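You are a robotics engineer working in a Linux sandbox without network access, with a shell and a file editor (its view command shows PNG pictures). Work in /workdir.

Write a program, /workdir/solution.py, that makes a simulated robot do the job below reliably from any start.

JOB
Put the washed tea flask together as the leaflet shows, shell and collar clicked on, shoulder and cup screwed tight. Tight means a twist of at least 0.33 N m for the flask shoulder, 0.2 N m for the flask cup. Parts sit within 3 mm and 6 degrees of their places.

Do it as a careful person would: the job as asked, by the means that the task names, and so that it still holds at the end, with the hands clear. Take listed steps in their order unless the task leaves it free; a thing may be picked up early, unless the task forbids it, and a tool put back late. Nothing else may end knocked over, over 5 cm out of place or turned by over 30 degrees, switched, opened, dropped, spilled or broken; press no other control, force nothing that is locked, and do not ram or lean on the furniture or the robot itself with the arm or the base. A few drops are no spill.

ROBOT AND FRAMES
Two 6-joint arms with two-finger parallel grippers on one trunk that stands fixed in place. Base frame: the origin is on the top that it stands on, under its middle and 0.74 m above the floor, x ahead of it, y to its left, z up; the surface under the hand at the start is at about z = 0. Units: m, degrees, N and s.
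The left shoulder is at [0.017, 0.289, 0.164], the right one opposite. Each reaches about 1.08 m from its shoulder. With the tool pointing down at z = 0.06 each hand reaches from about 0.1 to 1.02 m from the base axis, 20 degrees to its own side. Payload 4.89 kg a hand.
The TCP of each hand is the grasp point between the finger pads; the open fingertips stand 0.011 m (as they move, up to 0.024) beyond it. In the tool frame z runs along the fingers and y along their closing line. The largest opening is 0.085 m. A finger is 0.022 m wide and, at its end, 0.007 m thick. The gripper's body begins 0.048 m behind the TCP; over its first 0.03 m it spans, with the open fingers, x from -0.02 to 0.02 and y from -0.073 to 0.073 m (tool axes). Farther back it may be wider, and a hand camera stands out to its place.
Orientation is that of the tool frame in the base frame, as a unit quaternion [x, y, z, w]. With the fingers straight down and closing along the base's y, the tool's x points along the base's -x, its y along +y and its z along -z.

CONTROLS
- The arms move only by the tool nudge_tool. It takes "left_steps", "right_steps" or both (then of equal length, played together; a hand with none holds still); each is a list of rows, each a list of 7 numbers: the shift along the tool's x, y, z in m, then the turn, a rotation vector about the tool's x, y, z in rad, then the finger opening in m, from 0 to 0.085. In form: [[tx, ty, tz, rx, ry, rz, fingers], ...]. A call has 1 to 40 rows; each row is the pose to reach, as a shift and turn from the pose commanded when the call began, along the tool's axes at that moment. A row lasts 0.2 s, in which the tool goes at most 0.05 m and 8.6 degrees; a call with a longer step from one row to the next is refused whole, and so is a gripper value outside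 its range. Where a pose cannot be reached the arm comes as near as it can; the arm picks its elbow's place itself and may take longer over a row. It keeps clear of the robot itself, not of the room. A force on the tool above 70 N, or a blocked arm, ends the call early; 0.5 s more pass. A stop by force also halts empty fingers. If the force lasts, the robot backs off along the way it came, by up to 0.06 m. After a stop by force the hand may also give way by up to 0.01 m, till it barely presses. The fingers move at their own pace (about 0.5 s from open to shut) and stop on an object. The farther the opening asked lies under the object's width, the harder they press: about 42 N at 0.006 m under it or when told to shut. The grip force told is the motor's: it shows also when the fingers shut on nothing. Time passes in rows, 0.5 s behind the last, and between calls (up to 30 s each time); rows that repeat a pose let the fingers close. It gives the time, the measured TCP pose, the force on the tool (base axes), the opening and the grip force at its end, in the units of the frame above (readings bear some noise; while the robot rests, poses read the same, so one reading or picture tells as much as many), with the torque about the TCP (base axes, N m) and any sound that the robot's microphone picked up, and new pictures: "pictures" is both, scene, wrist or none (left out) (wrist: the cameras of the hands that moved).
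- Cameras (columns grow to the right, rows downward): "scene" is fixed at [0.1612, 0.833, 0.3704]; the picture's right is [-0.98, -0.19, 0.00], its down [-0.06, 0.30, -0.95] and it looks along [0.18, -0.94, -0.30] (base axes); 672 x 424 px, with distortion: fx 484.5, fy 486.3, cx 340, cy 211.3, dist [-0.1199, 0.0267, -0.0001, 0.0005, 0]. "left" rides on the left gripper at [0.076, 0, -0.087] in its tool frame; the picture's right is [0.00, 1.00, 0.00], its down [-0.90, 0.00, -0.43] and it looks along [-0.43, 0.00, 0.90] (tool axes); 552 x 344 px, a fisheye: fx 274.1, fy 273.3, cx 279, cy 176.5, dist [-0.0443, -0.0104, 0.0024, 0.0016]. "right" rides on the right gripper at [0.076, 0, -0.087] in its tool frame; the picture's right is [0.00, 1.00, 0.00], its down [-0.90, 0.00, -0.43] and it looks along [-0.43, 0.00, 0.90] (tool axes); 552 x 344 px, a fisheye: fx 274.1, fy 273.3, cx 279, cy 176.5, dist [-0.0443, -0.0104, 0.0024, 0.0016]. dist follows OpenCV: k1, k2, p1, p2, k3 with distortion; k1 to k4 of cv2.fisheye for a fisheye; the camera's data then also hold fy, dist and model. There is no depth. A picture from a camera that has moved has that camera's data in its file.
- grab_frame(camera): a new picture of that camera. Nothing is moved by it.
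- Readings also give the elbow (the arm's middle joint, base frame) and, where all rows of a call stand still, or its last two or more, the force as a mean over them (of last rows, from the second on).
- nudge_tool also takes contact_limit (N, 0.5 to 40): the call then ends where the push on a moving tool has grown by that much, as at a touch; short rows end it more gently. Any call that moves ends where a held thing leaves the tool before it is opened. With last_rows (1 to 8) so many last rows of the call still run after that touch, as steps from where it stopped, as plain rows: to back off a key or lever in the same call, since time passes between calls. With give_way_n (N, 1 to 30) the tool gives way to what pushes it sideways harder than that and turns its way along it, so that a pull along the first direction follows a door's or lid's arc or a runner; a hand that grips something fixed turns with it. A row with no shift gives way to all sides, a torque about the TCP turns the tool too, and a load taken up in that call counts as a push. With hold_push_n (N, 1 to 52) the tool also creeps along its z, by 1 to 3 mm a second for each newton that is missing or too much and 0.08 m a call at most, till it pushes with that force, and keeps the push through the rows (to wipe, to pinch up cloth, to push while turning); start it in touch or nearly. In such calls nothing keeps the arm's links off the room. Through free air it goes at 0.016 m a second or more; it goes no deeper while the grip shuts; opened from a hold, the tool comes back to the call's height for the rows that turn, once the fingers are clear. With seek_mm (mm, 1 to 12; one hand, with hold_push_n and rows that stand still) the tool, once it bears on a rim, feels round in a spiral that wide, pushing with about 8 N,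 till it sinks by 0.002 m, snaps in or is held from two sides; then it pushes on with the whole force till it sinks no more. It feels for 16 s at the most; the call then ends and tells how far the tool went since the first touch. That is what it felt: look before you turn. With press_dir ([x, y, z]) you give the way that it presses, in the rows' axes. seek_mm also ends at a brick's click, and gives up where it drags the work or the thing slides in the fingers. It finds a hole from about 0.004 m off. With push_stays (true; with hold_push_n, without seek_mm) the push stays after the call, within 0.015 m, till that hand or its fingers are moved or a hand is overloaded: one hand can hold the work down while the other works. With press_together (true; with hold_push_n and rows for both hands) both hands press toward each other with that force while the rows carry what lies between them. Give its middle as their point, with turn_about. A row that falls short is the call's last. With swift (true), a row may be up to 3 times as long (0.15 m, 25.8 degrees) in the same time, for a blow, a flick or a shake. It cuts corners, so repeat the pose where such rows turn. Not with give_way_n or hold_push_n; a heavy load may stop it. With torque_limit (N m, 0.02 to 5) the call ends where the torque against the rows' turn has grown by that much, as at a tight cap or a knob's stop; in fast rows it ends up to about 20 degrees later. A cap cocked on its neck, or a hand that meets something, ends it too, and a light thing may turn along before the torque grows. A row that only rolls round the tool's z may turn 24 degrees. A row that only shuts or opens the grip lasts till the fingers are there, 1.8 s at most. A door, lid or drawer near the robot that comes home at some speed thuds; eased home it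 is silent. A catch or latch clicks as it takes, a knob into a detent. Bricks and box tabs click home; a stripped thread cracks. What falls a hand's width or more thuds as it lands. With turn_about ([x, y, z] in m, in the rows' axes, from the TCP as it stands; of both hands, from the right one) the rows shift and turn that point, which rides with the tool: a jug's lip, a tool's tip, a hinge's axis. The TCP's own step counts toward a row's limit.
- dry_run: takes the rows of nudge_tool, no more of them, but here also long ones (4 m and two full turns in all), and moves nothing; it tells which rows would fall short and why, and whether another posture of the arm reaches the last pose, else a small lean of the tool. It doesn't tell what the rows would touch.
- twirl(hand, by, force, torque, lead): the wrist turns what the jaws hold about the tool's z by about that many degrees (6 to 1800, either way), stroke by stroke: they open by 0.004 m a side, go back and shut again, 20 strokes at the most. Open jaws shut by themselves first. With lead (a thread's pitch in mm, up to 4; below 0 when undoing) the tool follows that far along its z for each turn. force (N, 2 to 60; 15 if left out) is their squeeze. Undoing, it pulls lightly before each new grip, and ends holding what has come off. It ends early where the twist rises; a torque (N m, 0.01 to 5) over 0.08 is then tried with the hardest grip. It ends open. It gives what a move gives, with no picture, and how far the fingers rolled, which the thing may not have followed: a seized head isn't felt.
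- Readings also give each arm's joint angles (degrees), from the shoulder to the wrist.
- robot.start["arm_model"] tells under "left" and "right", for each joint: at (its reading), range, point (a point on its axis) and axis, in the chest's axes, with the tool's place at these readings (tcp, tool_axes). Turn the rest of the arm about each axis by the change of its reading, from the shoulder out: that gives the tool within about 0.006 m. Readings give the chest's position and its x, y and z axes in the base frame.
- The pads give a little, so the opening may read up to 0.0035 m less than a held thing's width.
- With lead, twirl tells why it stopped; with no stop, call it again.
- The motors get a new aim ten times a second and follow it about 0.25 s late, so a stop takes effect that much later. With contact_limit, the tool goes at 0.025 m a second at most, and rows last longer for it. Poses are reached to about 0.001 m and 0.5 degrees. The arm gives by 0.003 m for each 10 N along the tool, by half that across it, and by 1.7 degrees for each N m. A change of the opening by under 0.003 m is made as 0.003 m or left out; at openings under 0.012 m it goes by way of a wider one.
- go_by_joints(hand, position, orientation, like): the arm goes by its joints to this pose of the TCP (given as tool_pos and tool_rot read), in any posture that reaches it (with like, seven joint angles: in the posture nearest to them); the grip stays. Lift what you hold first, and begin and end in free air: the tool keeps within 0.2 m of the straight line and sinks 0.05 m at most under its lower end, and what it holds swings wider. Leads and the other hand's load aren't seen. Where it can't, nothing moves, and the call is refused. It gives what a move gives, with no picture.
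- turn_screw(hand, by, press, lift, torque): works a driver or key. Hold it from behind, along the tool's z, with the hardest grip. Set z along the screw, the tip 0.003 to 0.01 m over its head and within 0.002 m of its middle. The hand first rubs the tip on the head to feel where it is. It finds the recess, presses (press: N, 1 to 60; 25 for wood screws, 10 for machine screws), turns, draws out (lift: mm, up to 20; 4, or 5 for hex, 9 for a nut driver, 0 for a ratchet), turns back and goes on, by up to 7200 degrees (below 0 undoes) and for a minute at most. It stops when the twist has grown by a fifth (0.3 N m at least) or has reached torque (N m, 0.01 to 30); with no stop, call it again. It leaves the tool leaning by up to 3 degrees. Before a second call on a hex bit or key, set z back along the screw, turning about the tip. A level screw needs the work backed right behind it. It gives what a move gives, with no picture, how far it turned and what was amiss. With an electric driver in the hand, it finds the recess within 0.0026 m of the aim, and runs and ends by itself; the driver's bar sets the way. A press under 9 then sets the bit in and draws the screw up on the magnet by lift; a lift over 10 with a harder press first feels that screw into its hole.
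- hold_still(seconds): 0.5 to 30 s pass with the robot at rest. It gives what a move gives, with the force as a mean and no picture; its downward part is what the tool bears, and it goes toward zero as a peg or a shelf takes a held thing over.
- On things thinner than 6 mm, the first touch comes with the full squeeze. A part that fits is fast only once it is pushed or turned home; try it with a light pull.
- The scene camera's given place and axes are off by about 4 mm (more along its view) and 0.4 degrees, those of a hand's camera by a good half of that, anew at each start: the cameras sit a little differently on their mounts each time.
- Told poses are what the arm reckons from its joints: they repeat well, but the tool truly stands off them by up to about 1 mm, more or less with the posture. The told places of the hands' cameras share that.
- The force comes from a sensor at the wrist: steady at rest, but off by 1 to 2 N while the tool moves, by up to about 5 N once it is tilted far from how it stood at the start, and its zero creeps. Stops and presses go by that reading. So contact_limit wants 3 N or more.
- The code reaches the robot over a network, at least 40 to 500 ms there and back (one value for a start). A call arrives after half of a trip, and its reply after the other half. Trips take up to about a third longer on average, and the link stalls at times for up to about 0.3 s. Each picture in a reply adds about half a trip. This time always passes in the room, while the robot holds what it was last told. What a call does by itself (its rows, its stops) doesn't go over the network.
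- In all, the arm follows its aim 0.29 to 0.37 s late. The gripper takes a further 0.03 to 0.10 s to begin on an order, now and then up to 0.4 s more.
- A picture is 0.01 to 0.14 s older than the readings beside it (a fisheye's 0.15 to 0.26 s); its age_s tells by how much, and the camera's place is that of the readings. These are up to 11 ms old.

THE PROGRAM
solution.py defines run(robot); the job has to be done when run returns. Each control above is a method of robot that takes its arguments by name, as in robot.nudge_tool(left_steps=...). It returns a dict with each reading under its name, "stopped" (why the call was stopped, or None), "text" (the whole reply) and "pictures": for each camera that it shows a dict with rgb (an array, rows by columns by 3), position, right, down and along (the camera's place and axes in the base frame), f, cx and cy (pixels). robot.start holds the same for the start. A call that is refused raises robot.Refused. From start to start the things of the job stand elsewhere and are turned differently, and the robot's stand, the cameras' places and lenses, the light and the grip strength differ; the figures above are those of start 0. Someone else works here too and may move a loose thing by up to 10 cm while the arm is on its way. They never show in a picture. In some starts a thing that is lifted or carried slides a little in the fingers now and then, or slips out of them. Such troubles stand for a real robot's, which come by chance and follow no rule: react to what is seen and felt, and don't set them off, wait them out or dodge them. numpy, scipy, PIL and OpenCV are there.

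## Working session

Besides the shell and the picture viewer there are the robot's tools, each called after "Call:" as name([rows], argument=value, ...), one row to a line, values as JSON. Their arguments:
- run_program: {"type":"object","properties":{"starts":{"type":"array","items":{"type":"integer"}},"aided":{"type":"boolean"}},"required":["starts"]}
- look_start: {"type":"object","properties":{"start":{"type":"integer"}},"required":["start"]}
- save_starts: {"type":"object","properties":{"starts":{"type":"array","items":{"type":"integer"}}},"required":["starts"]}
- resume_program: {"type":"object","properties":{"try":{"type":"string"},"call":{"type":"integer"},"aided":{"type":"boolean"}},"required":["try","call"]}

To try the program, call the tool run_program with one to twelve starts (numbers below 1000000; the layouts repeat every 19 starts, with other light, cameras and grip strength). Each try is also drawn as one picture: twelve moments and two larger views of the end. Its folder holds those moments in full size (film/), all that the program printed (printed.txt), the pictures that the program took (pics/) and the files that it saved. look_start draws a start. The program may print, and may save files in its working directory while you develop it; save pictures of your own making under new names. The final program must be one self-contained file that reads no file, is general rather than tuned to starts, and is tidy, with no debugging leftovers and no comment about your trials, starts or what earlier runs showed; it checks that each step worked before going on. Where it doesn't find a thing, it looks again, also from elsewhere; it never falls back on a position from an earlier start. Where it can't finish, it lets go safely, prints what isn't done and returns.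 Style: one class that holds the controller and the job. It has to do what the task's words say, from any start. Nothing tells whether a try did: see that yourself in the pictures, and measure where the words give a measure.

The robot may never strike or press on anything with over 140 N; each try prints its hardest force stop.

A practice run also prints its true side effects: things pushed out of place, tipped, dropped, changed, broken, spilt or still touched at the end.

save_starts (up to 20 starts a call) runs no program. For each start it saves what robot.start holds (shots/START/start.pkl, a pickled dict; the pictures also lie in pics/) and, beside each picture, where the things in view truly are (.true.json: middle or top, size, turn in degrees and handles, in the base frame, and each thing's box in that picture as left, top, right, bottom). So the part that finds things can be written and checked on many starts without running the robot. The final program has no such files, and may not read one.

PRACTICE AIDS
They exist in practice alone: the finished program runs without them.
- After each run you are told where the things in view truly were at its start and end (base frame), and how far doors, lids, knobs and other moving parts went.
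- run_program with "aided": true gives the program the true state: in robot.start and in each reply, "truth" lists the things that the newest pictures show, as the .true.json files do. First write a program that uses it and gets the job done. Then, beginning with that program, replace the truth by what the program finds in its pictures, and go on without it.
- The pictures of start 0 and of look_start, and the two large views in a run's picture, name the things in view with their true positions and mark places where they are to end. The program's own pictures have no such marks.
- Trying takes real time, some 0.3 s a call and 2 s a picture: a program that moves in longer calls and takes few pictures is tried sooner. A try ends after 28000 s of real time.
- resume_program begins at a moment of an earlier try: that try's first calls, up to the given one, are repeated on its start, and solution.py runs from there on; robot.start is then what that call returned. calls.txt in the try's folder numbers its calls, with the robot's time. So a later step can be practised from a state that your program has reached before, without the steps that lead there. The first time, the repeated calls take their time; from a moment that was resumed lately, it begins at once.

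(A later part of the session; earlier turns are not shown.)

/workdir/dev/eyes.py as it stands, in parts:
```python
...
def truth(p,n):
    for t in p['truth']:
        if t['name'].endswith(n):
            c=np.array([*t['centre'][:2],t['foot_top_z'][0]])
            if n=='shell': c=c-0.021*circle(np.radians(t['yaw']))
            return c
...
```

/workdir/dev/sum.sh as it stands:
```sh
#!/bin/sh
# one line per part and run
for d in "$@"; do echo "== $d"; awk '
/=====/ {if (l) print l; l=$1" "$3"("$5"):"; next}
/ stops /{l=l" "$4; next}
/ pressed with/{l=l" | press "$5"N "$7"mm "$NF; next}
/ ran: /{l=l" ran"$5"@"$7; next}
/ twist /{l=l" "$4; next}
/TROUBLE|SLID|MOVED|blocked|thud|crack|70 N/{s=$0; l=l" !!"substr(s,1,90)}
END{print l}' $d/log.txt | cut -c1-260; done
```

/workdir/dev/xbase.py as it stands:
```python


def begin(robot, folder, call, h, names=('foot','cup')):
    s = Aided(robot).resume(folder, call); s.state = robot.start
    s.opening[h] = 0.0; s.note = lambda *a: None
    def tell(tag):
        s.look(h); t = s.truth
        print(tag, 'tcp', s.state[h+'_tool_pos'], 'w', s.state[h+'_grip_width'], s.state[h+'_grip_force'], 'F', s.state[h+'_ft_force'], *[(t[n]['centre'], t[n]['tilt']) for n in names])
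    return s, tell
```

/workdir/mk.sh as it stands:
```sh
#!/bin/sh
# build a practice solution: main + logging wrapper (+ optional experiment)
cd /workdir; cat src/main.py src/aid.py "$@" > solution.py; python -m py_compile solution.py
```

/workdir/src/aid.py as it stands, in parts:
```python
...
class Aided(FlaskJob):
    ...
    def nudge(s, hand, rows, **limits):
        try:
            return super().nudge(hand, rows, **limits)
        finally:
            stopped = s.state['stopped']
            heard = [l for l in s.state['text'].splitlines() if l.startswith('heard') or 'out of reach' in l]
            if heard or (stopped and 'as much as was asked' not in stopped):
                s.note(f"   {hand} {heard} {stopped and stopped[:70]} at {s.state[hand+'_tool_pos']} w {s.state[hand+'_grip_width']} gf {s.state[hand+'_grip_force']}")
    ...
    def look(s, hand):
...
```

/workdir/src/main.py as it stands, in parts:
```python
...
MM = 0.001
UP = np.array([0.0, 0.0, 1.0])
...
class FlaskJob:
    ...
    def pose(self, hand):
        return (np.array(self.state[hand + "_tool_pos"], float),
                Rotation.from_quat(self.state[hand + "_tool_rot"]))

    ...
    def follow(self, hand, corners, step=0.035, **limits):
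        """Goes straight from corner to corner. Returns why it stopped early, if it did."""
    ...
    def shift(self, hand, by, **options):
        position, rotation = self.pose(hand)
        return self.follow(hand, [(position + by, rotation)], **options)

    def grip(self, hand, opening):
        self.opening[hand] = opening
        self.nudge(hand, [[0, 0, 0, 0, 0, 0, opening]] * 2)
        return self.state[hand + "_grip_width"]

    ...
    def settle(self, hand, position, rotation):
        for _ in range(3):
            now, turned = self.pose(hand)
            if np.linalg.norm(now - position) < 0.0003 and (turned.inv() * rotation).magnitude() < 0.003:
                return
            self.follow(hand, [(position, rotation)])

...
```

```bash
cd /workdir; dev/sum.sh runs/040_start128 runs/040_start129 runs/040_start130; tail -25 runs/040_start128/log.txt | cut -c1-200
```

```text
== runs/040_start128
[73.1] pad(42): 1.1 | press 1.2N -0.5mm False
[164.9] shell(91): 1.2 | press 25.7N -1.0mm True
[248.9] liner(146): 0.1 | press 0.3N -0.5mm False
[338.7] seal(202): -0.6 | press 10.6N -0.7mm False
[418.4] shoulder(255): 0.1 ran0.01@-144.7 ran0.04@-144.7 ran-0.06@-62.3 0.10 0.14 0.22 0.35 0.45 0.50 | press 1.1N -0.7mm False
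[628.4] collar(359): !![631.9] MOVED foot [0.346, 0.064, 0.01] -> [0.353, 0.057, 0.01] tilt 0 (locate_foot) -0.9 | press 25.6N -1.5mm True
[713.5] strainer(414): 0.0 | press 5.5N -0.2mm False
[805.7] cork(471): -0.1 | press 9.3N -0.6mm False
[891.6] cup(526): 0.1 ran0.04@-144.9 ran0.02@-144.7 ran-0.08@135.7 0.16 0.22 0.15 0.18 0.17 0.05 0.06 0.10 0.11 0.14 0.13 0.15 0.08 0.09 0.08 0.10 0.11
== runs/040_start129
[74.5] pad(42): 0.8 | press 1.7N -0.4mm False
[171.1] shell(91): 1.3 | press 26.5N -0.6mm True
[261.8] liner(145): 8.4 0.2 | press 0.8N -0.1mm False
[365.2] seal(208): -0.8 | press 11.7N -0.3mm False
[449.6] shoulder(260): 0.1 ran0.02@-145.0 ran0.01@-144.6 ran-0.13@-55.5 0.43 0.48 | press 0.8N -0.3mm False
[659.5] collar(361): !![663.5] MOVED foot [0.303, -0.085, 0.01] -> [0.303, -0.082, 0.01] tilt 0 (locate_foot) -0.6 | press 25.5N -1.1mm True
[747.0] strainer(421): 0.2 | press 5.5N -0.7mm False
[839.5] cork(479): 0.0 | press 8.7N -0.5mm False
[926.3] cup(535): 0.4 !![1013.0] MOVED foot [0.303, -0.082, 0.01] -> [0.302, -0.075, 0.01] tilt 0 (locate_cup) ran0.04@-144.8 ran-0.13@-102.6 0.29 | press 1.1N -0.2mm False
== runs/040_start130
[68.9] pad(42): 1.6 | press 0.2N -0.2mm False
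[153.5] shell(92): 1.1 | press 25.4N -0.7mm True
[237.4] liner(145): -0.3 | press 0.8N -0.9mm False
[321.3] seal(199): !![352.1] MOVED seal [0.306, 0.396, 0.01] -> [0.307, 0.343, 0.01] tilt 0 (locate_seal) -0.8 | press 11.8N -0.3mm False
[489.6] shoulder(297): 0.2 ran0.05@-144.9 ran0.05@-144.6 ran-0.20@-54.1 0.42 0.46 0.50 | press 1.0N -0.3mm False
[691.3] collar(395): !![694.7] MOVED foot [0.361, 0.03, 0.01] -> [0.365, 0.031, 0.01] tilt 0 (locate_foot) -0.4 | press 25.3N -1.0mm True
[771.2] strainer(455): !![818.2] TROUBLE the strainer slipped out of the fingers -0.2 | press 5.6N -0.2mm False
[971.1] cork(582): -0.7 | press 9.4N -0.3mm False
[1051.5] cup(638): 0.1 ran0.05@-144.9
[981.7] offset cup [ 0.1 -0.   0. ] support 0.83
[981.7] offset cup [-0.1  0.1  0. ] support 0.55
[981.7] locate error right cup [0.7 0.1 0. ] mount [ 1.8  1.3 -1.6  0.  -1.8  5. ]
[1004.5] cup ran: twist 0.04 yaw -144.9 z 236.4 
[1038.1] cup ran: twist 0.02 yaw -144.7 z 232.8 
[1060.2]    right [] stopped in row 3 (right hand): the torque grew by the amount asked; th at [0.3519, 0.0592, 0.2312] w 0.0576 gf 29.8
[1060.2] cup ran: twist -0.08 yaw 135.7 z 231.2 stopped in row 3 (right hand): the torque grew by the amount asked; the commanded pose is now the measured one
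[1064.2] cup twist 0.16 yaw 129.3 at [351.1  61.1 230.8] push 18.1
[1065.5] cup twist 0.22 yaw 126.2 at [351.4  62.1 230. ] push 17.8
[1066.9] cup twist 0.15 yaw 123.3 at [352.5  62.5 230. ] push 17.3
[1068.3] cup twist 0.18 yaw 120.2 at [353.   62.3 229.8] push 17.2
[1069.7] cup twist 0.17 yaw 117.2 at [353.3  61.  229.3] push 16.8
[1071.3]    right [] stopped in row 3 (right hand): the held thing left the tool; the comma at [0.3507, 0.0616, 0.2236] w 0.0 gf 23.5
[1071.3] cup twist 0.05 yaw 114.2 at [350.7  61.6 223.6] push 1.1
[1072.6] cup twist 0.06 yaw 107.4 at [350.5  62.  211.7] push 2.3
[1074.0] cup twist 0.10 yaw 100.5 at [350.1  63.6 207.4] push 14.9
[1075.4] cup twist 0.11 yaw 93.3 at [350.5  64.  207.3] push 19.3
[1077.0] cup twist 0.14 yaw 86.7 at [351.   63.4 207.4] push 16.5
[1078.4] cup twist 0.13 yaw 83.6 at [350.9  63.7 207.2] push 16.6
[1079.8] cup twist 0.15 yaw 80.5 at [351.   63.9 207.1] push 18.9
[1081.2] cup twist 0.08 yaw 77.4 at [350.2  63.  202. ] push 8.4
[1082.5] cup twist 0.09 yaw 70.6 at [350.6  63.7 199.3] push 14.1
[1083.9] cup twist 0.08 yaw 63.5 at [350.4  63.9 197.1] push 13.1
[1085.3] cup twist 0.10 yaw 56.5 at [350.7  63.8 194.8] push 13.7
[1086.7] cup twist 0.11 yaw 49.5 at [351.1  64.  192.7] push 14.5
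```

View /workdir/runs/040_start128/film.png

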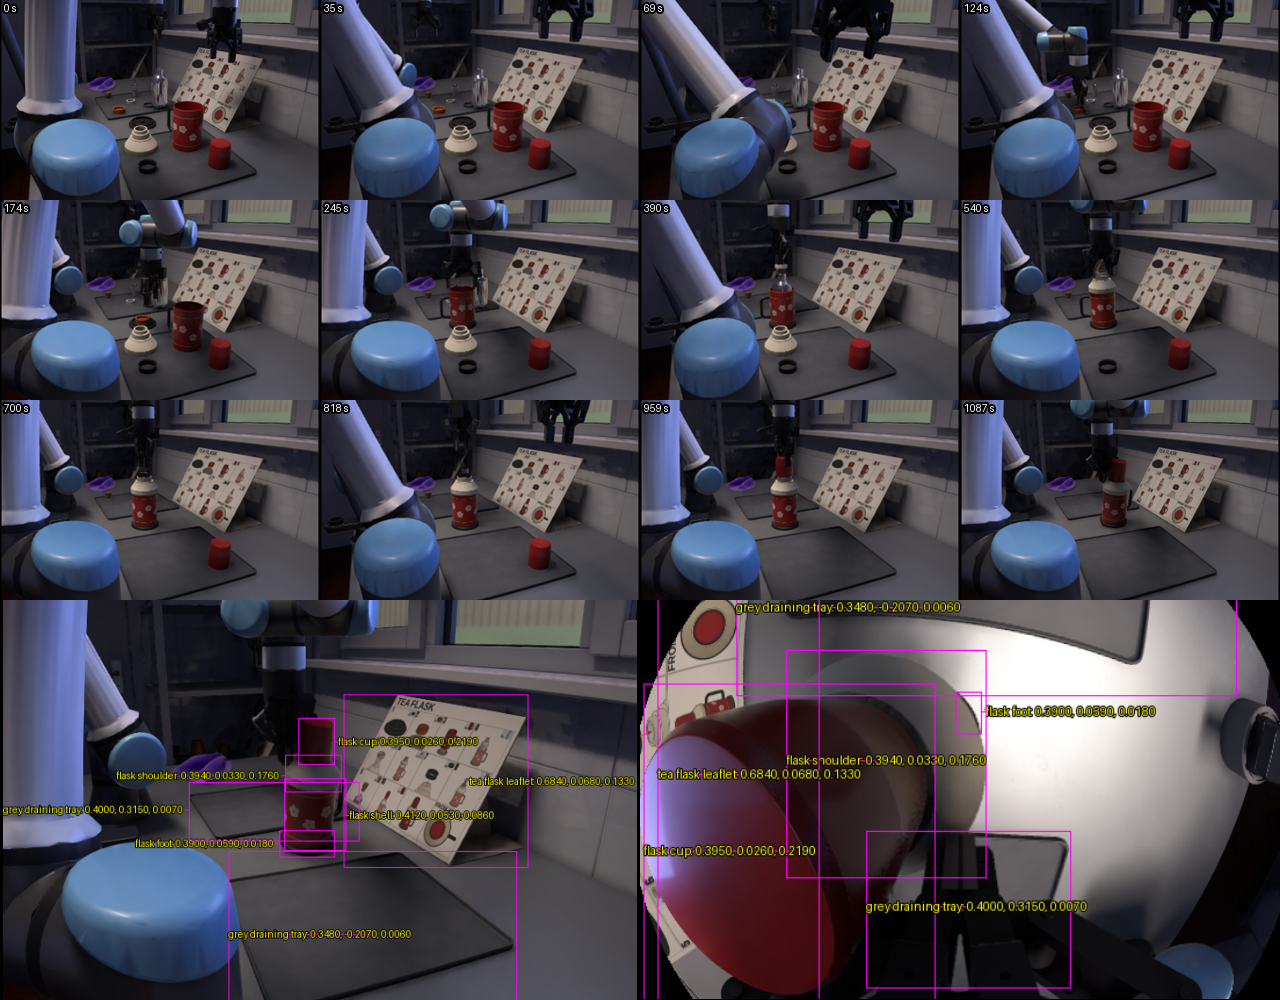

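```bash
cd /workdir && grep -A32 '===== cup' runs/040_start129/log.txt | cut -c1-170 | tail -24; awk '$2>995 && $2<1016' runs/040_start129/calls.txt | tr '\n' ';'; echo;  awk '$2>980 && $2<1062' runs/040_start128/calls.txt | tr '\n' ';'
```

```text
[957.1] located cup support [0.66, 0.38] by [-0.  -0.4  0. ]
[957.1] offset cup [-0.  -0.1  0. ] support 0.59
[957.1] offset cup [-0.   0.1  0. ] support 0.77
[957.1] locate error right cup [-0.3  0.1  0. ] mount [-1.1  2.3  3.2 -1.   0.6 -6. ]
[968.1] shot 84 pick_cup
[968.1] offset cup [-0.3 -0.2  0. ] support 0.40
[975.5] shot 85 see_grip_cup
[975.5] held cup true-believed [ 0.7 -0.5  0. ] tilt 0 w 0.0605 gf 32.8
[985.2] shot 86 line_up_cup
[985.2] offset foot [-0.1  0.2 -0. ] support 0.82
[988.8] shot 87 line_up_cup
[988.8] slide cup [0. 0.] merit 0.40 from 0.40
[988.8] held cup true-believed [ 0.6  0.2 -0.2] tilt 0 w 0.0605 gf 32.8
[999.0] cup stops 0.4 mm over its rest, off [-0.2 -0.2]
[1013.0] MOVED foot [0.303, -0.082, 0.01] -> [0.302, -0.075, 0.01] tilt 0 (locate_cup)
[1013.0] shot 88 locate_cup
[1021.4] shot 89 locate_cup
[1021.4] located cup support [0.26, 0.31, 0.62] by [-1.1  7.3  0. ]
[1021.4] offset cup [-0.1  0.   0. ] support 0.80
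[1021.4] offset cup [ 0.2 -0.2  0. ] support 0.50
[1021.4] locate error right cup [0.3 0.8 0. ] mount [-1.   2.4  3.3 -1.   0.5 -5.9]
[1044.1] cup ran: twist 0.04 yaw -144.8 z 235.4 
[1073.8]    right [] stopped in row 35 (right hand): the torque grew by the amount asked; t at [0.3023, -0.0738, 0.2339] w 0.0602 gf 32.6
[1073.8] cup ran: twist -0.13 yaw -102.6 z 233.9 stopped in row 35 (right hand): the torque grew by the amount asked; the commanded pose is now the measured one
576 996.6 s nudge_tool;577 999.0 s nudge_tool;578 1000.8 s nudge_tool;579 1002.6 s nudge_tool;580 1003.8 s nudge_tool;581 1005.0 s nudge_tool;582 1006.4 s nudge_tool;583 1008.3 s nudge_tool;584 1008.6 s dry_run;585 1011.8 s nudge_tool;586 1013.0 s hold_still;587 1013.1 s grab_frame;588 1013.5 s dry_run;
582 980.5 s nudge_tool;583 981.7 s hold_still;584 981.8 s grab_frame;585 983.9 s nudge_tool;586 987.7 s nudge_tool;587 992.1 s nudge_tool;588 994.2 s nudge_tool;589 995.8 s nudge_tool;590 1004.5 s nudge_tool;591 1005.7 s nudge_tool;592 1006.9 s nudge_tool;593 1008.1 s nudge_tool;594 1009.9 s nudge_tool;595 1011.5 s nudge_tool;596 1012.7 s nudge_tool;597 1014.1 s nudge_tool;598 1022.9 s nudge_tool;599 1024.9 s nudge_tool;600 1026.5 s nudge_tool;601 1038.1 s nudge_tool;602 1039.3 s nudge_tool;603 1040.5 s nudge_tool;604 1042.3 s nudge_tool;605 1043.9 s nudge_tool;606 1045.1 s nudge_tool;607 1046.5 s nudge_tool;608 1055.3 s nudge_tool;609 1057.3 s nudge_tool;610 1058.9 s nudge_tool;611 1060.2 s nudge_tool;
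```

```bash
cd /workdir && cat > dev/x1.py <<'E'
def run(robot):
    h = 'right'; s, tell = begin(robot, '040_start129', 535, h, ('shell','cup'))
    def cup():
        s.look(h); return np.array(s.truth['cup']['centre']), np.array(s.truth['shell']['centre']), s.truth['cup']['tilt']
    for k, style in enumerate('BBAABBAABBAA'):
        c0 = cup(); w = s.state[h+'_grip_width']; out = f"{style} w {w} gf {s.state[h+'_grip_force']} rel {np.round((c0[0]-s.pose(h)[0])[:2]*1e3,1)} z {c0[0][2]} F {s.state[h+'_ft_force']}"
        for o in ([w-0.0045, w-0.001, w+0.0025, w+0.006] if style == 'B' else []) + [0.0805]:
            s.grip(h, o); c = cup()
            out += f" | {s.state[h+'_grip_width']} {s.state[h+'_grip_force']} {np.round((c[0]-c0[0])*1e3).astype(int)}"
        print(out, 'shell', np.round((c[1]-c0[1])*1e3).astype(int))
        p, r = s.pose(h); p[:2] = c[0][:2]
        s.settle(h, p, r)
        s.grip(h, 0.0)
E
./mk.sh dev/xbase.py dev/x1.py
```

```text
(no output)
```

Call:
resume_program(try="040_start129", call=577, aided=true)

```text
start 129: the program ran to its end; ended at 1175 s after 169 calls; force stops 0; side effects: teaflask cup is still touched; picture: runs/041_start129/film.png
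truly, at the start (base frame, m): flask foot middle [0.304, -0.085, 0.01], turned 8.0 degrees; liner pad middle [0.31, 0.065, 0.014], turned -90.0 degrees; flask liner middle [0.409, 0.038, 0.097], turned -4.0 degrees; neck seal middle [0.394, 0.285, 0.01], turned 27.0 degrees; tea strainer middle [0.46, 0.256, 0.035], turned -23.0 degrees; flask cork middle [0.503, 0.182, 0.02], turned -58.0 degrees; flask shell middle [0.409, -0.311, 0.072], turned -91.0 degrees; flask shoulder middle [0.275, -0.278, 0.039], turned -91.0 degrees; pouring collar middle [0.258, -0.393, 0.012], turned -91.0 degrees; flask cup middle [0.374, -0.436, 0.039], turned 50.0 degrees; grey draining tray middle [0.359, -0.365, 0.006], turned -91.0 degrees; tea flask leaflet middle [0.686, -0.101, 0.133], turned -90.0 degrees; grey draining tray middle [0.4, 0.165, 0.007], turned -90.0 degrees
truly, at the end (base frame, m): flask foot middle [0.294, -0.078, 0.01], turned -73.0 degrees; liner pad middle [0.294, -0.079, 0.02], turned -175.0 degrees; flask liner middle [0.294, -0.079, 0.112], turned -83.0 degrees; neck seal middle [0.294, -0.079, 0.183], turned -52.0 degrees; tea strainer middle [0.294, -0.079, 0.193], turned -15.0 degrees; flask cork middle [0.294, -0.08, 0.223], turned -57.0 degrees; flask shell middle [0.291, -0.057, 0.078], turned 97.0 degrees; flask shoulder middle [0.294, -0.078, 0.17], turned -162.0 degrees; pouring collar middle [0.294, -0.078, 0.202], turned -98.0 degrees; flask cup middle [0.294, -0.078, 0.219], turned 55.0 degrees; grey draining tray middle [0.4, 0.165, 0.007], turned -90.0 degrees; grey draining tray middle [0.359, -0.365, 0.006], turned -91.0 degrees; purple towel middle [0.345, 0.588, 0.015], its own corners [[0.396, 0.549, 0.001], [0.367, 0.641,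 0.001], [0.263, 0.679, 0.002], [0.306, 0.433, 0.012]], 44% lying open; tea flask leaflet middle [0.686, -0.101, 0.133], turned -90.0 degrees
B w 0.0605 gf 31.9 rel [-0.3 -0.1] z 0.219 F [-1.4, -0.8, 0.3] | 0.0605 13.9 [0 0 0] | 0.0605 2.0 [-1  1  1] | 0.0637 0.2 [-1  2  1] | 0.0669 0.3 [-2  4  1] | 0.0806 1.0 [-3 11  1] shell [-2 15  1]
B w 0.0605 gf 32.7 rel [0.2 0.4] z 0.22 F [0.0, 1.6, 2.8] | 0.0605 14.3 [ 0 -1  0] | 0.0605 1.7 [0 0 0] | 0.0634 0.3 [0 0 0] | 0.0666 0.4 [ 0  2 -1] | 0.0803 0.1 [-1  4 -1] shell [-1  1 -1]
A w 0.0605 gf 32.9 rel [ 0.3 -0.1] z 0.219 F [-0.8, -1.2, 3.0] | 0.0813 0.1 [ -1 -10   0] shell [ -2 -10   0]
A w 0.0602 gf 32.6 rel [-1.3  0.3] z 0.219 F [-1.9, -0.2, 3.0] | 0.0806 0.1 [0 0 0] shell [0 0 0]
B w 0.0602 gf 32.7 rel [0.1 0.3] z 0.219 F [-1.6, -1.8, 3.1] | 0.0602 14.1 [0 0 0] | 0.0602 2.5 [0 0 0] | 0.0627 0.1 [ 0 -2  0] | 0.0659 0.1 [ 0 -2  0] | 0.0806 0.0 [ 0 -2  0] shell [ 0 -2  0]
B w 0.0602 gf 31.9 rel [0.8 0.4] z 0.219 F [-2.1, -0.4, 3.4] | 0.0602 14.3 [0 0 0] | 0.0602 1.8 [-1  0  0] | 0.0627 0.1 [-1  0  0] | 0.0669 0.0 [-1  0  0] | 0.0806 0.1 [-1  0  0] shell [0 0 0]
A w 0.0602 gf 32.2 rel [-0.2  0.3] z 0.219 F [-1.5, 0.3, 2.8] | 0.0806 0.1 [0 0 0] shell [0 0 0]
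A w 0.0602 gf 33.0 rel [ 0.7 -0.3] z 0.219 F [-2.2, -1.2, 2.7] | 0.0806 0.1 [0 0 0] shell [-1  0  0]
B w 0.0595 gf 32.8 rel [-0.2 -0.5] z 0.219 F [-1.1, -0.4, 3.7] | 0.0595 17.3 [0 1 0] | 0.0602 3.5 [-1  1  0] | 0.0614 0.1 [-1  1  0] | 0.0656 0.1 [-1  1  0] | 0.0806 0.0 [-1  1  0] shell [0 0 0]
B w 0.0602 gf 33.1 rel [0.3 0.1] z 0.219 F [-1.4, -0.7, 3.0] | 0.0602 14.4 [0 0 0] | 0.0602 2.0 [-1  0  0] | 0.0627 0.0 [0 0 0] | 0.0669 0.1 [0 0 0] | 0.0806 0.1 [0 0 0] shell [-1  0  0]
A w 0.0595 gf 33.1 rel [0.1 0.1] z 0.219 F [-0.6, -0.1, 2.9] | 0.0806 0.0 [0 0 0] shell [0 0 0]
A w 0.0602 gf 32.5 rel [-0.6  0.5] z 0.219 F [-1.4, -1.1, 3.1] | 0.0806 0.1 [0 0 0] shell [0 0 0]
```

```bash
cd /workdir && cat > dev/x1.py <<'E'
def run(robot):
    h = 'right'; s, tell = begin(robot, '040_start129', 535, h, ('shell','cup'))
    def cup():
        s.look(h); return np.array(s.truth['cup']['centre']), np.array(s.truth['shell']['centre']), s.truth['cup']['yaw']
    c0 = cup(); w = s.state[h+'_grip_width']; p0 = s.pose(h)[0]
    def t(tag):
        c = cup()
        print(tag, s.state[h+'_grip_width'], s.state[h+'_grip_force'], 'tcp', np.round((s.pose(h)[0]-p0)*1e3,1), 'cup', np.round((c[0]-c0[0])*1e3).astype(int), c[2], 'shell', np.round((c[1]-c0[1])*1e3).astype(int), 'F', s.state.get(h+'_mean force'), s.state[h+'_torque'])
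    t('start')
    for o in (w-0.0045, w-0.001, w+0.0025, w+0.006):
        s.grip(h, o); t('open')
    for k in range(3):
        s.shift(h, -0.002 * UP); t('down')
    s.grip(h, 0.0805); t('wide')
    for k in range(3):
        s.shift(h, 0.004 * UP); t('up')
E
./mk.sh dev/xbase.py dev/x1.py
```

```text
(no output)
```

Call:
resume_program(try="040_start129", call=577, aided=true)

```text
start 129: the program ran to its end; ended at 1034 s after 37 calls; force stops 0; side effects: none; picture: runs/042_start129/film.png
truly, at the start (base frame, m): flask foot middle [0.304, -0.085, 0.01], turned 8.0 degrees; liner pad middle [0.31, 0.065, 0.014], turned -90.0 degrees; flask liner middle [0.409, 0.038, 0.097], turned -4.0 degrees; neck seal middle [0.394, 0.285, 0.01], turned 27.0 degrees; tea strainer middle [0.46, 0.256, 0.035], turned -23.0 degrees; flask cork middle [0.503, 0.182, 0.02], turned -58.0 degrees; flask shell middle [0.409, -0.311, 0.072], turned -91.0 degrees; flask shoulder middle [0.275, -0.278, 0.039], turned -91.0 degrees; pouring collar middle [0.258, -0.393, 0.012], turned -91.0 degrees; flask cup middle [0.374, -0.436, 0.039], turned 50.0 degrees; grey draining tray middle [0.359, -0.365, 0.006], turned -91.0 degrees; tea flask leaflet middle [0.686, -0.101, 0.133], turned -90.0 degrees; grey draining tray middle [0.4, 0.165, 0.007], turned -90.0 degrees
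truly, at the end (base frame, m): flask foot middle [0.301, -0.078, 0.01], turned -74.0 degrees; flask shell middle [0.299, -0.056, 0.078], turned 95.0 degrees; flask shoulder middle [0.301, -0.078, 0.17], turned -163.0 degrees; flask cup middle [0.301, -0.078, 0.219], turned 53.0 degrees; grey draining tray middle [0.4, 0.165, 0.007], turned -90.0 degrees; grey draining tray middle [0.359, -0.365, 0.006], turned -91.0 degrees; tea flask leaflet middle [0.686, -0.101, 0.133], turned -90.0 degrees; purple towel middle [0.345, 0.588, 0.015], its own corners [[0.396, 0.549, 0.001], [0.367, 0.641, 0.001], [0.263, 0.679, 0.002], [0.306, 0.433, 0.012]], 44% lying open
start 0.0605 32.5 tcp [ 0.   0.  -0.1] cup [0 0 0] 53.0 shell [1 0 0] F [-1.43, -0.55, 0.34] [-0.05, -0.1, -0.01]
open 0.0605 14.5 tcp [-0.1 -0.1 -0.2] cup [0 0 0] 53.0 shell [1 0 0] F [-1.3, -0.49, -0.05] [-0.07, -0.09, -0.02]
open 0.0605 2.3 tcp [-0.2  0.3  0.6] cup [-1  0  1] 53.0 shell [0 4 1] F [0.05, 1.51, 0.11] [-0.01, 0.01, -0.02]
open 0.0637 0.4 tcp [-0.2  0.5  0.5] cup [-1  2  1] 53.0 shell [0 4 1] F [-0.14, 1.48, -0.02] [-0.01, -0.02, -0.03]
open 0.0666 0.4 tcp [-0.2  0.7  0.3] cup [-1  4  0] 53.0 shell [0 5 0] F [-0.16, 1.55, -0.07] [0.0, 0.02, -0.02]
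down 0.0669 2.0 tcp [ 0.2  0.5 -1. ] cup [-1  4  0] 53.0 shell [0 5 0] F [-0.81, 2.2, 3.07] [0.16, -0.02, -0.03]
down 0.0669 0.7 tcp [ 0.2  0.4 -3.4] cup [-1  4  0] 53.0 shell [0 4 0] F [-0.61, 2.14, 1.28] [0.01, -0.03, -0.02]
down 0.0669 1.0 tcp [ 0.5  0.6 -5.3] cup [-2  4  0] 53.0 shell [-1  4  0] F [-0.21, 2.14, 1.66] [-0.01, -0.06, -0.03]
wide 0.0806 0.2 tcp [ 0.3  0.4 -5.7] cup [-2  4  0] 53.0 shell [-1  5  0] F [-0.18, 0.23, 0.3] [0.0, -0.03, -0.03]
up 0.0806 0.1 tcp [ 0.1  0.2 -1.3] cup [-2  4  0] 53.0 shell [-1  5  0] F [-0.15, 0.35, 0.07] [-0.07, 0.0, -0.03]
up 0.0806 0.1 tcp [0.  0.4 2.2] cup [-2  4  0] 53.0 shell [-1  5  0] F [-0.22, -0.18, 0.09] [0.03, -0.02, -0.05]
up 0.0806 0.0 tcp [-0.1  0.3  6.1] cup [-2  4  0] 53.0 shell [-1  5  0] F [-0.01, 0.34, 0.47] [-0.06, -0.03, -0.03]
```

```bash
cd /workdir && cat > dev/x1.py <<'E'
def run(robot):
    h = 'right'; s, tell = begin(robot, '040_start129', 535, h, ('shell','cup'))
    def cup():
        s.state = robot.grab_frame(camera=h) | {k: v for k, v in s.state.items() if k.startswith(('left','right','stopped'))}
        t = {x['name'].split()[-1]: x for x in s.state['truth']}
        return np.array(t['cup']['centre'])
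    s.grip(h, 0.085); c0 = cup(); w = 0.0605
    p, r = s.pose(h)
    for squeeze in (0.002, 0.0045, 0.06):
        out = f"squeeze {squeeze}:"
        for k in range(14):
            p[:2] = c0[:2]
            s.follow(h, [(p, r * Rotation.from_euler('z', (k % 7) * 7 - 21, degrees=True))])
            s.grip(h, w - squeeze); gf = s.state[h+'_grip_force']
            s.nudge(h, [[0,0,0,0,0,0,0.085]] * 4); s.opening[h] = 0.085
            c = cup()
            out += f" {gf:.0f}N:{np.linalg.norm(c-c0)*1e3:.0f}"; c0 = c
        print(out)
E
./mk.sh dev/xbase.py dev/x1.py
```

```text
(no output)
```

Call:
resume_program(try="040_start129", call=577, aided=true)

```text
start 129: the program ran to its end; ended at 1217 s after 170 calls; force stops 0; side effects: none; picture: runs/043_start129/film.png
truly, at the start (base frame, m): flask foot middle [0.304, -0.085, 0.01], turned 8.0 degrees; liner pad middle [0.31, 0.065, 0.014], turned -90.0 degrees; flask liner middle [0.409, 0.038, 0.097], turned -4.0 degrees; neck seal middle [0.394, 0.285, 0.01], turned 27.0 degrees; tea strainer middle [0.46, 0.256, 0.035], turned -23.0 degrees; flask cork middle [0.503, 0.182, 0.02], turned -58.0 degrees; flask shell middle [0.409, -0.311, 0.072], turned -91.0 degrees; flask shoulder middle [0.275, -0.278, 0.039], turned -91.0 degrees; pouring collar middle [0.258, -0.393, 0.012], turned -91.0 degrees; flask cup middle [0.374, -0.436, 0.039], turned 50.0 degrees; grey draining tray middle [0.359, -0.365, 0.006], turned -91.0 degrees; tea flask leaflet middle [0.686, -0.101, 0.133], turned -90.0 degrees; grey draining tray middle [0.4, 0.165, 0.007], turned -90.0 degrees
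truly, at the end (base frame, m): flask foot middle [0.27, -0.07, 0.01], turned -78.0 degrees; flask shell middle [0.27, -0.049, 0.078], turned 91.0 degrees; flask shoulder middle [0.27, -0.07, 0.17], turned -168.0 degrees; flask cup middle [0.27, -0.07, 0.219], turned 47.0 degrees; grey draining tray middle [0.4, 0.165, 0.007], turned -90.0 degrees; grey draining tray middle [0.359, -0.365, 0.006], turned -91.0 degrees; purple towel middle [0.345, 0.588, 0.015], its own corners [[0.396, 0.549, 0.001], [0.367, 0.641, 0.001], [0.263, 0.679, 0.002], [0.306, 0.433, 0.012]], 44% lying open; tea flask leaflet middle [0.686, -0.101, 0.133], turned -90.0 degrees
squeeze 0.002: 4N:0 6N:0 8N:0 5N:14 6N:13 5N:3 7N:0 6N:13 4N:3 7N:0 7N:0 5N:0 6N:0 8N:1
squeeze 0.0045: 16N:14 13N:11 16N:0 16N:1 13N:0 16N:0 16N:1 17N:0 13N:0 16N:14 16N:14 13N:0 13N:1 16N:1
squeeze 0.06: 33N:0 32N:9 33N:0 33N:1 32N:1 33N:1 33N:1 33N:0 33N:13 32N:6 33N:1 32N:0 33N:1 34N:0
```

```bash
cd /workdir && cat > dev/x1.py <<'E'
def run(robot):
    h = 'right'; s, tell = begin(robot, '040_start129', 535, h, ('shell','cup'))
    def cup():
        s.state = robot.grab_frame(camera=h) | {k: v for k, v in s.state.items() if k.startswith(('left','right','stopped'))}
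        t = {x['name'].split()[-1]: x for x in s.state['truth']}
        return np.array(t['cup']['centre'])
    s.grip(h, 0.085); c0 = cup(); w = 0.0605
    p, r = s.pose(h); z = p[2]
    for depth in (12, 22, 45, 55):
        out = f"depth {depth}:"
        for k in range(14):
            p[:2] = c0[:2]; p[2] = z + (33 - depth) * MM
            s.follow(h, [(p, r * Rotation.from_euler('z', (k % 7) * 7 - 21, degrees=True))])
            s.grip(h, 0.0); gf = s.state[h+'_grip_width'] * 1e3
            s.nudge(h, [[0,0,0,0,0,0,0.085]] * 4); s.opening[h] = 0.085
            c = cup()
            out += f" {gf:.1f}:{np.linalg.norm(c-c0)*1e3:.0f}"; c0 = c
        print(out)
E
./mk.sh dev/xbase.py dev/x1.py
```

```text
(no output)
```

Call:
resume_program(try="040_start129", call=577, aided=true)

```text
start 129: the program ran to its end; ended at 1296 s after 226 calls; force stops 0; side effects: none; picture: runs/044_start129/film.png
truly, at the start (base frame, m): flask foot middle [0.304, -0.085, 0.01], turned 8.0 degrees; liner pad middle [0.31, 0.065, 0.014], turned -90.0 degrees; flask liner middle [0.409, 0.038, 0.097], turned -4.0 degrees; neck seal middle [0.394, 0.285, 0.01], turned 27.0 degrees; tea strainer middle [0.46, 0.256, 0.035], turned -23.0 degrees; flask cork middle [0.503, 0.182, 0.02], turned -58.0 degrees; flask shell middle [0.409, -0.311, 0.072], turned -91.0 degrees; flask shoulder middle [0.275, -0.278, 0.039], turned -91.0 degrees; pouring collar middle [0.258, -0.393, 0.012], turned -91.0 degrees; flask cup middle [0.374, -0.436, 0.039], turned 50.0 degrees; grey draining tray middle [0.359, -0.365, 0.006], turned -91.0 degrees; tea flask leaflet middle [0.686, -0.101, 0.133], turned -90.0 degrees; grey draining tray middle [0.4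, 0.165, 0.007], turned -90.0 degrees
truly, at the end (base frame, m): flask foot middle [0.287, -0.09, 0.01], turned -74.0 degrees; flask shell middle [0.285, -0.069, 0.078], turned 95.0 degrees; flask shoulder middle [0.287, -0.09, 0.17], turned -164.0 degrees; flask cup middle [0.287, -0.09, 0.219], turned 54.0 degrees; grey draining tray middle [0.4, 0.165, 0.007], turned -90.0 degrees; grey draining tray middle [0.359, -0.365, 0.006], turned -91.0 degrees; tea flask leaflet middle [0.686, -0.101, 0.133], turned -90.0 degrees; purple towel middle [0.345, 0.588, 0.015], its own corners [[0.396, 0.549, 0.001], [0.367, 0.641, 0.001], [0.263, 0.679, 0.002], [0.306, 0.433, 0.012]], 44% lying open
depth 12: 56.3:1 57.0:1 57.3:0 56.3:0 57.0:1 57.3:0 57.0:1 56.3:0 57.0:0 57.3:0 56.3:0 57.0:1 57.3:0 57.0:0
depth 22: 57.9:1 58.9:0 58.9:1 58.2:0 58.2:0 59.2:1 58.2:1 57.9:0 58.9:1 59.2:0 58.2:1 58.2:0 59.2:1 58.9:0
depth 45: 60.2:0 60.8:1 60.8:0 60.5:0 60.5:0 60.8:0 60.5:1 60.2:0 60.8:1 60.8:0 60.5:1 60.5:1 60.8:0 60.5:1
depth 55: 60.2:1 60.8:0 60.8:0 60.5:1 60.5:1 60.8:0 60.5:1 60.2:0 60.8:0 60.8:0 60.5:0 60.5:0 60.8:0 60.5:0
```

```bash
cd /workdir && sed -i 's/for depth in (12, 22, 45, 55)/for depth in (38, 41, 43, 48, 51)/; s/range(14)/range(10)/' dev/x1.py && ./mk.sh dev/xbase.py dev/x1.py; grep -A24 '===== shell' runs/040_start126/log.txt | cut -c1-150; grep -E 'located foot|offset foot' runs/040_start126/log.txt | cut -c1-100 | head -30
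```

```text
[295.9] ===== shell call 168
[306.2] shot 45 locate_foot
[314.0] shot 46 locate_foot
[314.0] located foot support [0.47] by [ 3.5 -4.6  0. ]
[314.0] offset foot [ 1.1 -1.2  0. ] support 0.21
[323.5] shot 47 survey_
[327.6] shot 48 survey_
[331.7] shot 49 survey_
[337.2] shot 50 survey_
[342.5] shot 51 survey_
[347.8] shot 52 survey_
[355.4] shot 53 survey_
[359.5] shot 54 survey_
[363.6] shot 55 survey_
[369.1] shot 56 survey_
[374.4] shot 57 survey_
[379.7] shot 58 survey_
[384.2] candidate foot [ 0.357 -0.075  0.   ] 0.63 views 10
[384.2]    fitted [ 3.54712930e-01 -7.67016015e-02  2.18967922e-04] 0.69
[384.2] survey errors foot [-5.3 -4.7  0. ] handle 2
[391.4] shot 59 locate_foot
[399.8] shot 60 locate_foot
[399.8] located foot support [0.53] by [ 0.3  6.7 -0. ]
[399.8] offset foot [ 0.  0. -0.] support 0.88
[399.8] offset foot [-0.7 -0.3  0. ] support 0.20
[241.1] located foot support [0.82] by [5.2 4.5 0. ]
[241.1] offset foot [-0.   0.1 -0. ] support 0.83
[241.1] offset foot [ 0.  -0.1  0. ] support 0.77
[272.8] offset foot [0.2 0.  0. ] support 0.82
[276.4] offset foot [-0.9 -0.  -0. ] support 0.46
[314.0] located foot support [0.47] by [ 3.5 -4.6  0. ]
[314.0] offset foot [ 1.1 -1.2  0. ] support 0.21
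[399.8] located foot support [0.53] by [ 0.3  6.7 -0. ]
[399.8] offset foot [ 0.  0. -0.] support 0.88
[399.8] offset foot [-0.7 -0.3  0. ] support 0.20
[486.6] located foot support [0.42] by [9.7 2.  0. ]
[486.6] offset foot [ 1.6 -0.5 -0. ] support 0.26
[573.3] located foot support [0.51] by [0.1 6.5 0. ]
[573.3] offset foot [ 0.1 -0.  -0. ] support 0.82
[573.3] offset foot [-0.4  0.1  0. ] support 0.18
[876.8] located foot support [0.5] by [ 0.4  6.8 -0. ]
[876.8] offset foot [ 0.1 -0.  -0. ] support 0.78
[876.8] offset foot [-0.6 -0.4  0. ] support 0.19
[962.8] located foot support [0.45] by [10.   1.8 -0. ]
[962.8] offset foot [1.3 0.2 0. ] support 0.23
[1049.0] located foot support [0.45] by [9.8 2.2 0. ]
[1049.0] offset foot [ 1.7 -0.6 -0. ] support 0.26
[1135.1] located foot support [0.48] by [-0.1  6.8 -0. ]
[1135.1] offset foot [ 0.1  0.  -0. ] support 0.71
[1135.1] offset foot [-0.4 -0.4 -0. ] support 0.18
```

Call:
resume_program(try="040_start129", call=577, aided=true)

```text
start 129: the program ran to its end; ended at 1262 s after 202 calls; force stops 0; side effects: none; picture: runs/045_start129/film.png
truly, at the start (base frame, m): flask foot middle [0.304, -0.085, 0.01], turned 8.0 degrees; liner pad middle [0.31, 0.065, 0.014], turned -90.0 degrees; flask liner middle [0.409, 0.038, 0.097], turned -4.0 degrees; neck seal middle [0.394, 0.285, 0.01], turned 27.0 degrees; tea strainer middle [0.46, 0.256, 0.035], turned -23.0 degrees; flask cork middle [0.503, 0.182, 0.02], turned -58.0 degrees; flask shell middle [0.409, -0.311, 0.072], turned -91.0 degrees; flask shoulder middle [0.275, -0.278, 0.039], turned -91.0 degrees; pouring collar middle [0.258, -0.393, 0.012], turned -91.0 degrees; flask cup middle [0.374, -0.436, 0.039],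 turned 50.0 degrees; grey draining tray middle [0.359, -0.365, 0.006], turned -91.0 degrees; tea flask leaflet middle [0.686, -0.101, 0.133], turned -90.0 degrees; grey draining tray middle [0.4, 0.165, 0.007], turned -90.0 degrees
truly, at the end (base frame, m): flask foot middle [0.291, -0.087, 0.01], turned -74.0 degrees; flask shell middle [0.289, -0.066, 0.078], turned 95.0 degrees; flask shoulder middle [0.291, -0.087, 0.17], turned -163.0 degrees; flask cup middle [0.291, -0.087, 0.219], turned 54.0 degrees; grey draining tray middle [0.4, 0.165, 0.007], turned -90.0 degrees; grey draining tray middle [0.359, -0.365, 0.006], turned -91.0 degrees; tea flask leaflet middle [0.686, -0.101, 0.133], turned -90.0 degrees; purple towel middle [0.345, 0.588, 0.015], its own corners [[0.396, 0.549, 0.001], [0.367, 0.641, 0.001], [0.263, 0.679, 0.002], [0.306, 0.433, 0.012]], 44% lying open
depth 38: 60.2:0 60.8:0 60.8:1 60.5:0 60.5:0 60.8:1 60.5:0 60.2:0 60.8:0 60.8:1
depth 41: 60.2:0 60.8:0 60.8:0 60.2:0 60.5:1 60.8:0 60.5:0 60.2:0 60.8:1 60.8:0
depth 43: 60.2:0 60.8:0 60.8:1 60.5:0 60.5:0 60.8:1 60.5:0 60.2:0 60.8:0 60.8:1
depth 48: 60.2:1 60.8:0 60.8:1 60.5:0 60.5:0 60.8:0 60.5:1 60.2:0 60.8:1 60.8:0
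depth 51: 60.2:0 60.8:0 60.8:0 60.2:1 60.5:0 60.8:1 60.5:0 60.2:0 60.8:0 60.8:0
```

```bash
cd /workdir && grep -vE '^\[[0-9.]+\] shot' runs/040_start126/log.txt | head -60 | cut -c1-330
```

```text
[72.7] candidate shoulder [ 0.291 -0.244  0.004] 0.71 views 6
[72.7]    fitted [ 0.28925994 -0.24287429  0.00683009] 0.66
[72.7] candidate pad [0.286 0.053 0.004] 0.81 views 9
[72.7]    fitted [0.28907159 0.05624845 0.0051997 ] 0.87
[72.7] candidate shell [ 0.424 -0.269  0.004] 0.72 views 4
[72.7]    fitted [ 0.42195039 -0.27008253  0.00605904] 0.51
[72.7] candidate seal [0.34  0.147 0.004] 0.88 views 8
[72.7]    fitted [0.34193924 0.14927449 0.00441244] 0.95
[72.7] candidate foot [ 0.357 -0.075  0.   ] 0.75 views 10
[72.7]    fitted [ 0.35486452 -0.07650342  0.00071987] 0.71
[72.7] candidate cup [ 0.375 -0.454  0.004] 0.59 views 3
[72.7]    fitted [ 0.37539311 -0.4538716   0.00536327] 0.43
[72.7] candidate cork [0.286 0.237 0.004] 0.72 views 8
[72.7]    fitted [0.2880428  0.23945634 0.00422617] 0.91
[72.7] candidate collar [ 0.261 -0.354  0.004] 0.62 views 4
[72.7]    fitted [ 0.26006756 -0.35370739  0.00660809] 0.42
[72.7] candidate liner [ 0.503 -0.074  0.004] 0.29 views 3
[72.7]    fitted [ 0.50259706 -0.07447501  0.0011696 ] 0.23
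[72.7] candidate liner [ 0.295 -0.157  0.004] 0.19 views 5
[72.7]    fitted [ 0.29167439 -0.15653513  0.00308468] 0.11
[72.7] candidate liner [0.283 0.11  0.004] 0.19 views 4
[72.7]    fitted [0.28352463 0.10987998 0.0056438 ] 0.11
[72.7] candidate liner [ 0.341 -0.167  0.004] 0.17 views 5
[72.7]    fitted [ 0.34010906 -0.1665391   0.00281538] 0.10
[72.7] candidate liner [0.111 0.236 0.004] 0.17 views 1
[72.7] candidate liner [0.127 0.256 0.004] 0.15 views 2
[72.7]    fitted [0.12576459 0.25645181 0.00398836] 0.16
[72.7] candidate liner [0.325 0.095 0.004] 0.15 views 6
[72.7]    fitted [0.32424912 0.09355933 0.00780186] 0.13
[72.7] candidate liner [ 0.119 -0.003  0.004] 0.14 views 2
[72.7]    fitted [ 0.1204185  -0.00112921  0.0041377 ] 0.19
[72.7] candidate strainer [0.356 0.237 0.004] 0.59 views 8
[72.7]    fitted [0.35723843 0.23917537 0.00204243] 0.41
[156.2] candidate liner [ 0.5   -0.076  0.004] 0.27 views 5
[156.2]    fitted [ 0.49990801 -0.07632794  0.00501243] 0.29
[156.2] candidate liner [0.117 0.24  0.004] 0.16 views 2
[156.2]    fitted [0.11842512 0.23903351 0.00421595] 0.14
[156.2] candidate liner [ 0.335 -0.175  0.004] 0.16 views 8
[156.2]    fitted [ 0.33382253 -0.17509573  0.0050033 ] 0.12
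[156.2] candidate liner [ 0.291 -0.163  0.004] 0.15 views 7
[156.2]    fitted [ 0.28898751 -0.16173849  0.00389659] 0.11
[156.2] candidate liner [ 0.111 -0.001  0.004] 0.14 views 2
[156.2]    fitted [ 0.1128187  -0.00272585  0.0043195 ] 0.19
[156.2] candidate liner [ 0.587 -0.198  0.004] 0.14 views 2
[156.2]    fitted [ 0.58860927 -0.19865505  0.0030936 ] 0.19
[156.2] candidate liner [0.381 0.09  0.004] 0.13 views 6
[156.2]    fitted [0.38191601 0.08995613 0.00753482] 0.11
[156.2] candidate liner [0.385 0.166 0.004] 0.13 views 8
[156.2]    fitted [0.38396033 0.1636433  0.00737328] 0.10
[223.9] candidate liner [ 0.504 -0.075  0.004] 0.28 views 4
[223.9]    fitted [ 0.50487515 -0.07682025  0.00364489] 0.40
[223.9] survey errors shoulder [-5.7 -4.9  0. ] pad [ 0.1 -0.8  0. ] shell [-5.  -3.9  0. ] seal [-0.1 -0.7  0. ] foot [-5.1 -4.5  0. ] cup [-4.6 -3.9  0. ] cork [ 0.  -0.5  0. ] collar [-3.9 -2.7  0. ] liner [ 0.9 -4.8  4. ] strainer [ 0.2 -0.8  0. ] handle 2
[223.9] ===== pad call 118
[241.1] located foot support [0.82] by [5.2 4.5 0. ]
[241.1] offset foot [-0.   0.1 -0. ] support 0.83
[241.1] offset foot [ 0.  -0.1  0. ] support 0.77
[241.1] locate error left foot [ 0. -0.  0.] mount [ 0.2 -0.4  0.8 -2.7  4.   4.8]
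[252.1] located pad support [0.85, 0.35] by [0.1 0.6 0. ]
[252.1] offset pad [ 0.1 -0.   0. ] support 0.77
[252.1] offset pad [-0.1  0.   0. ] support 0.89
```

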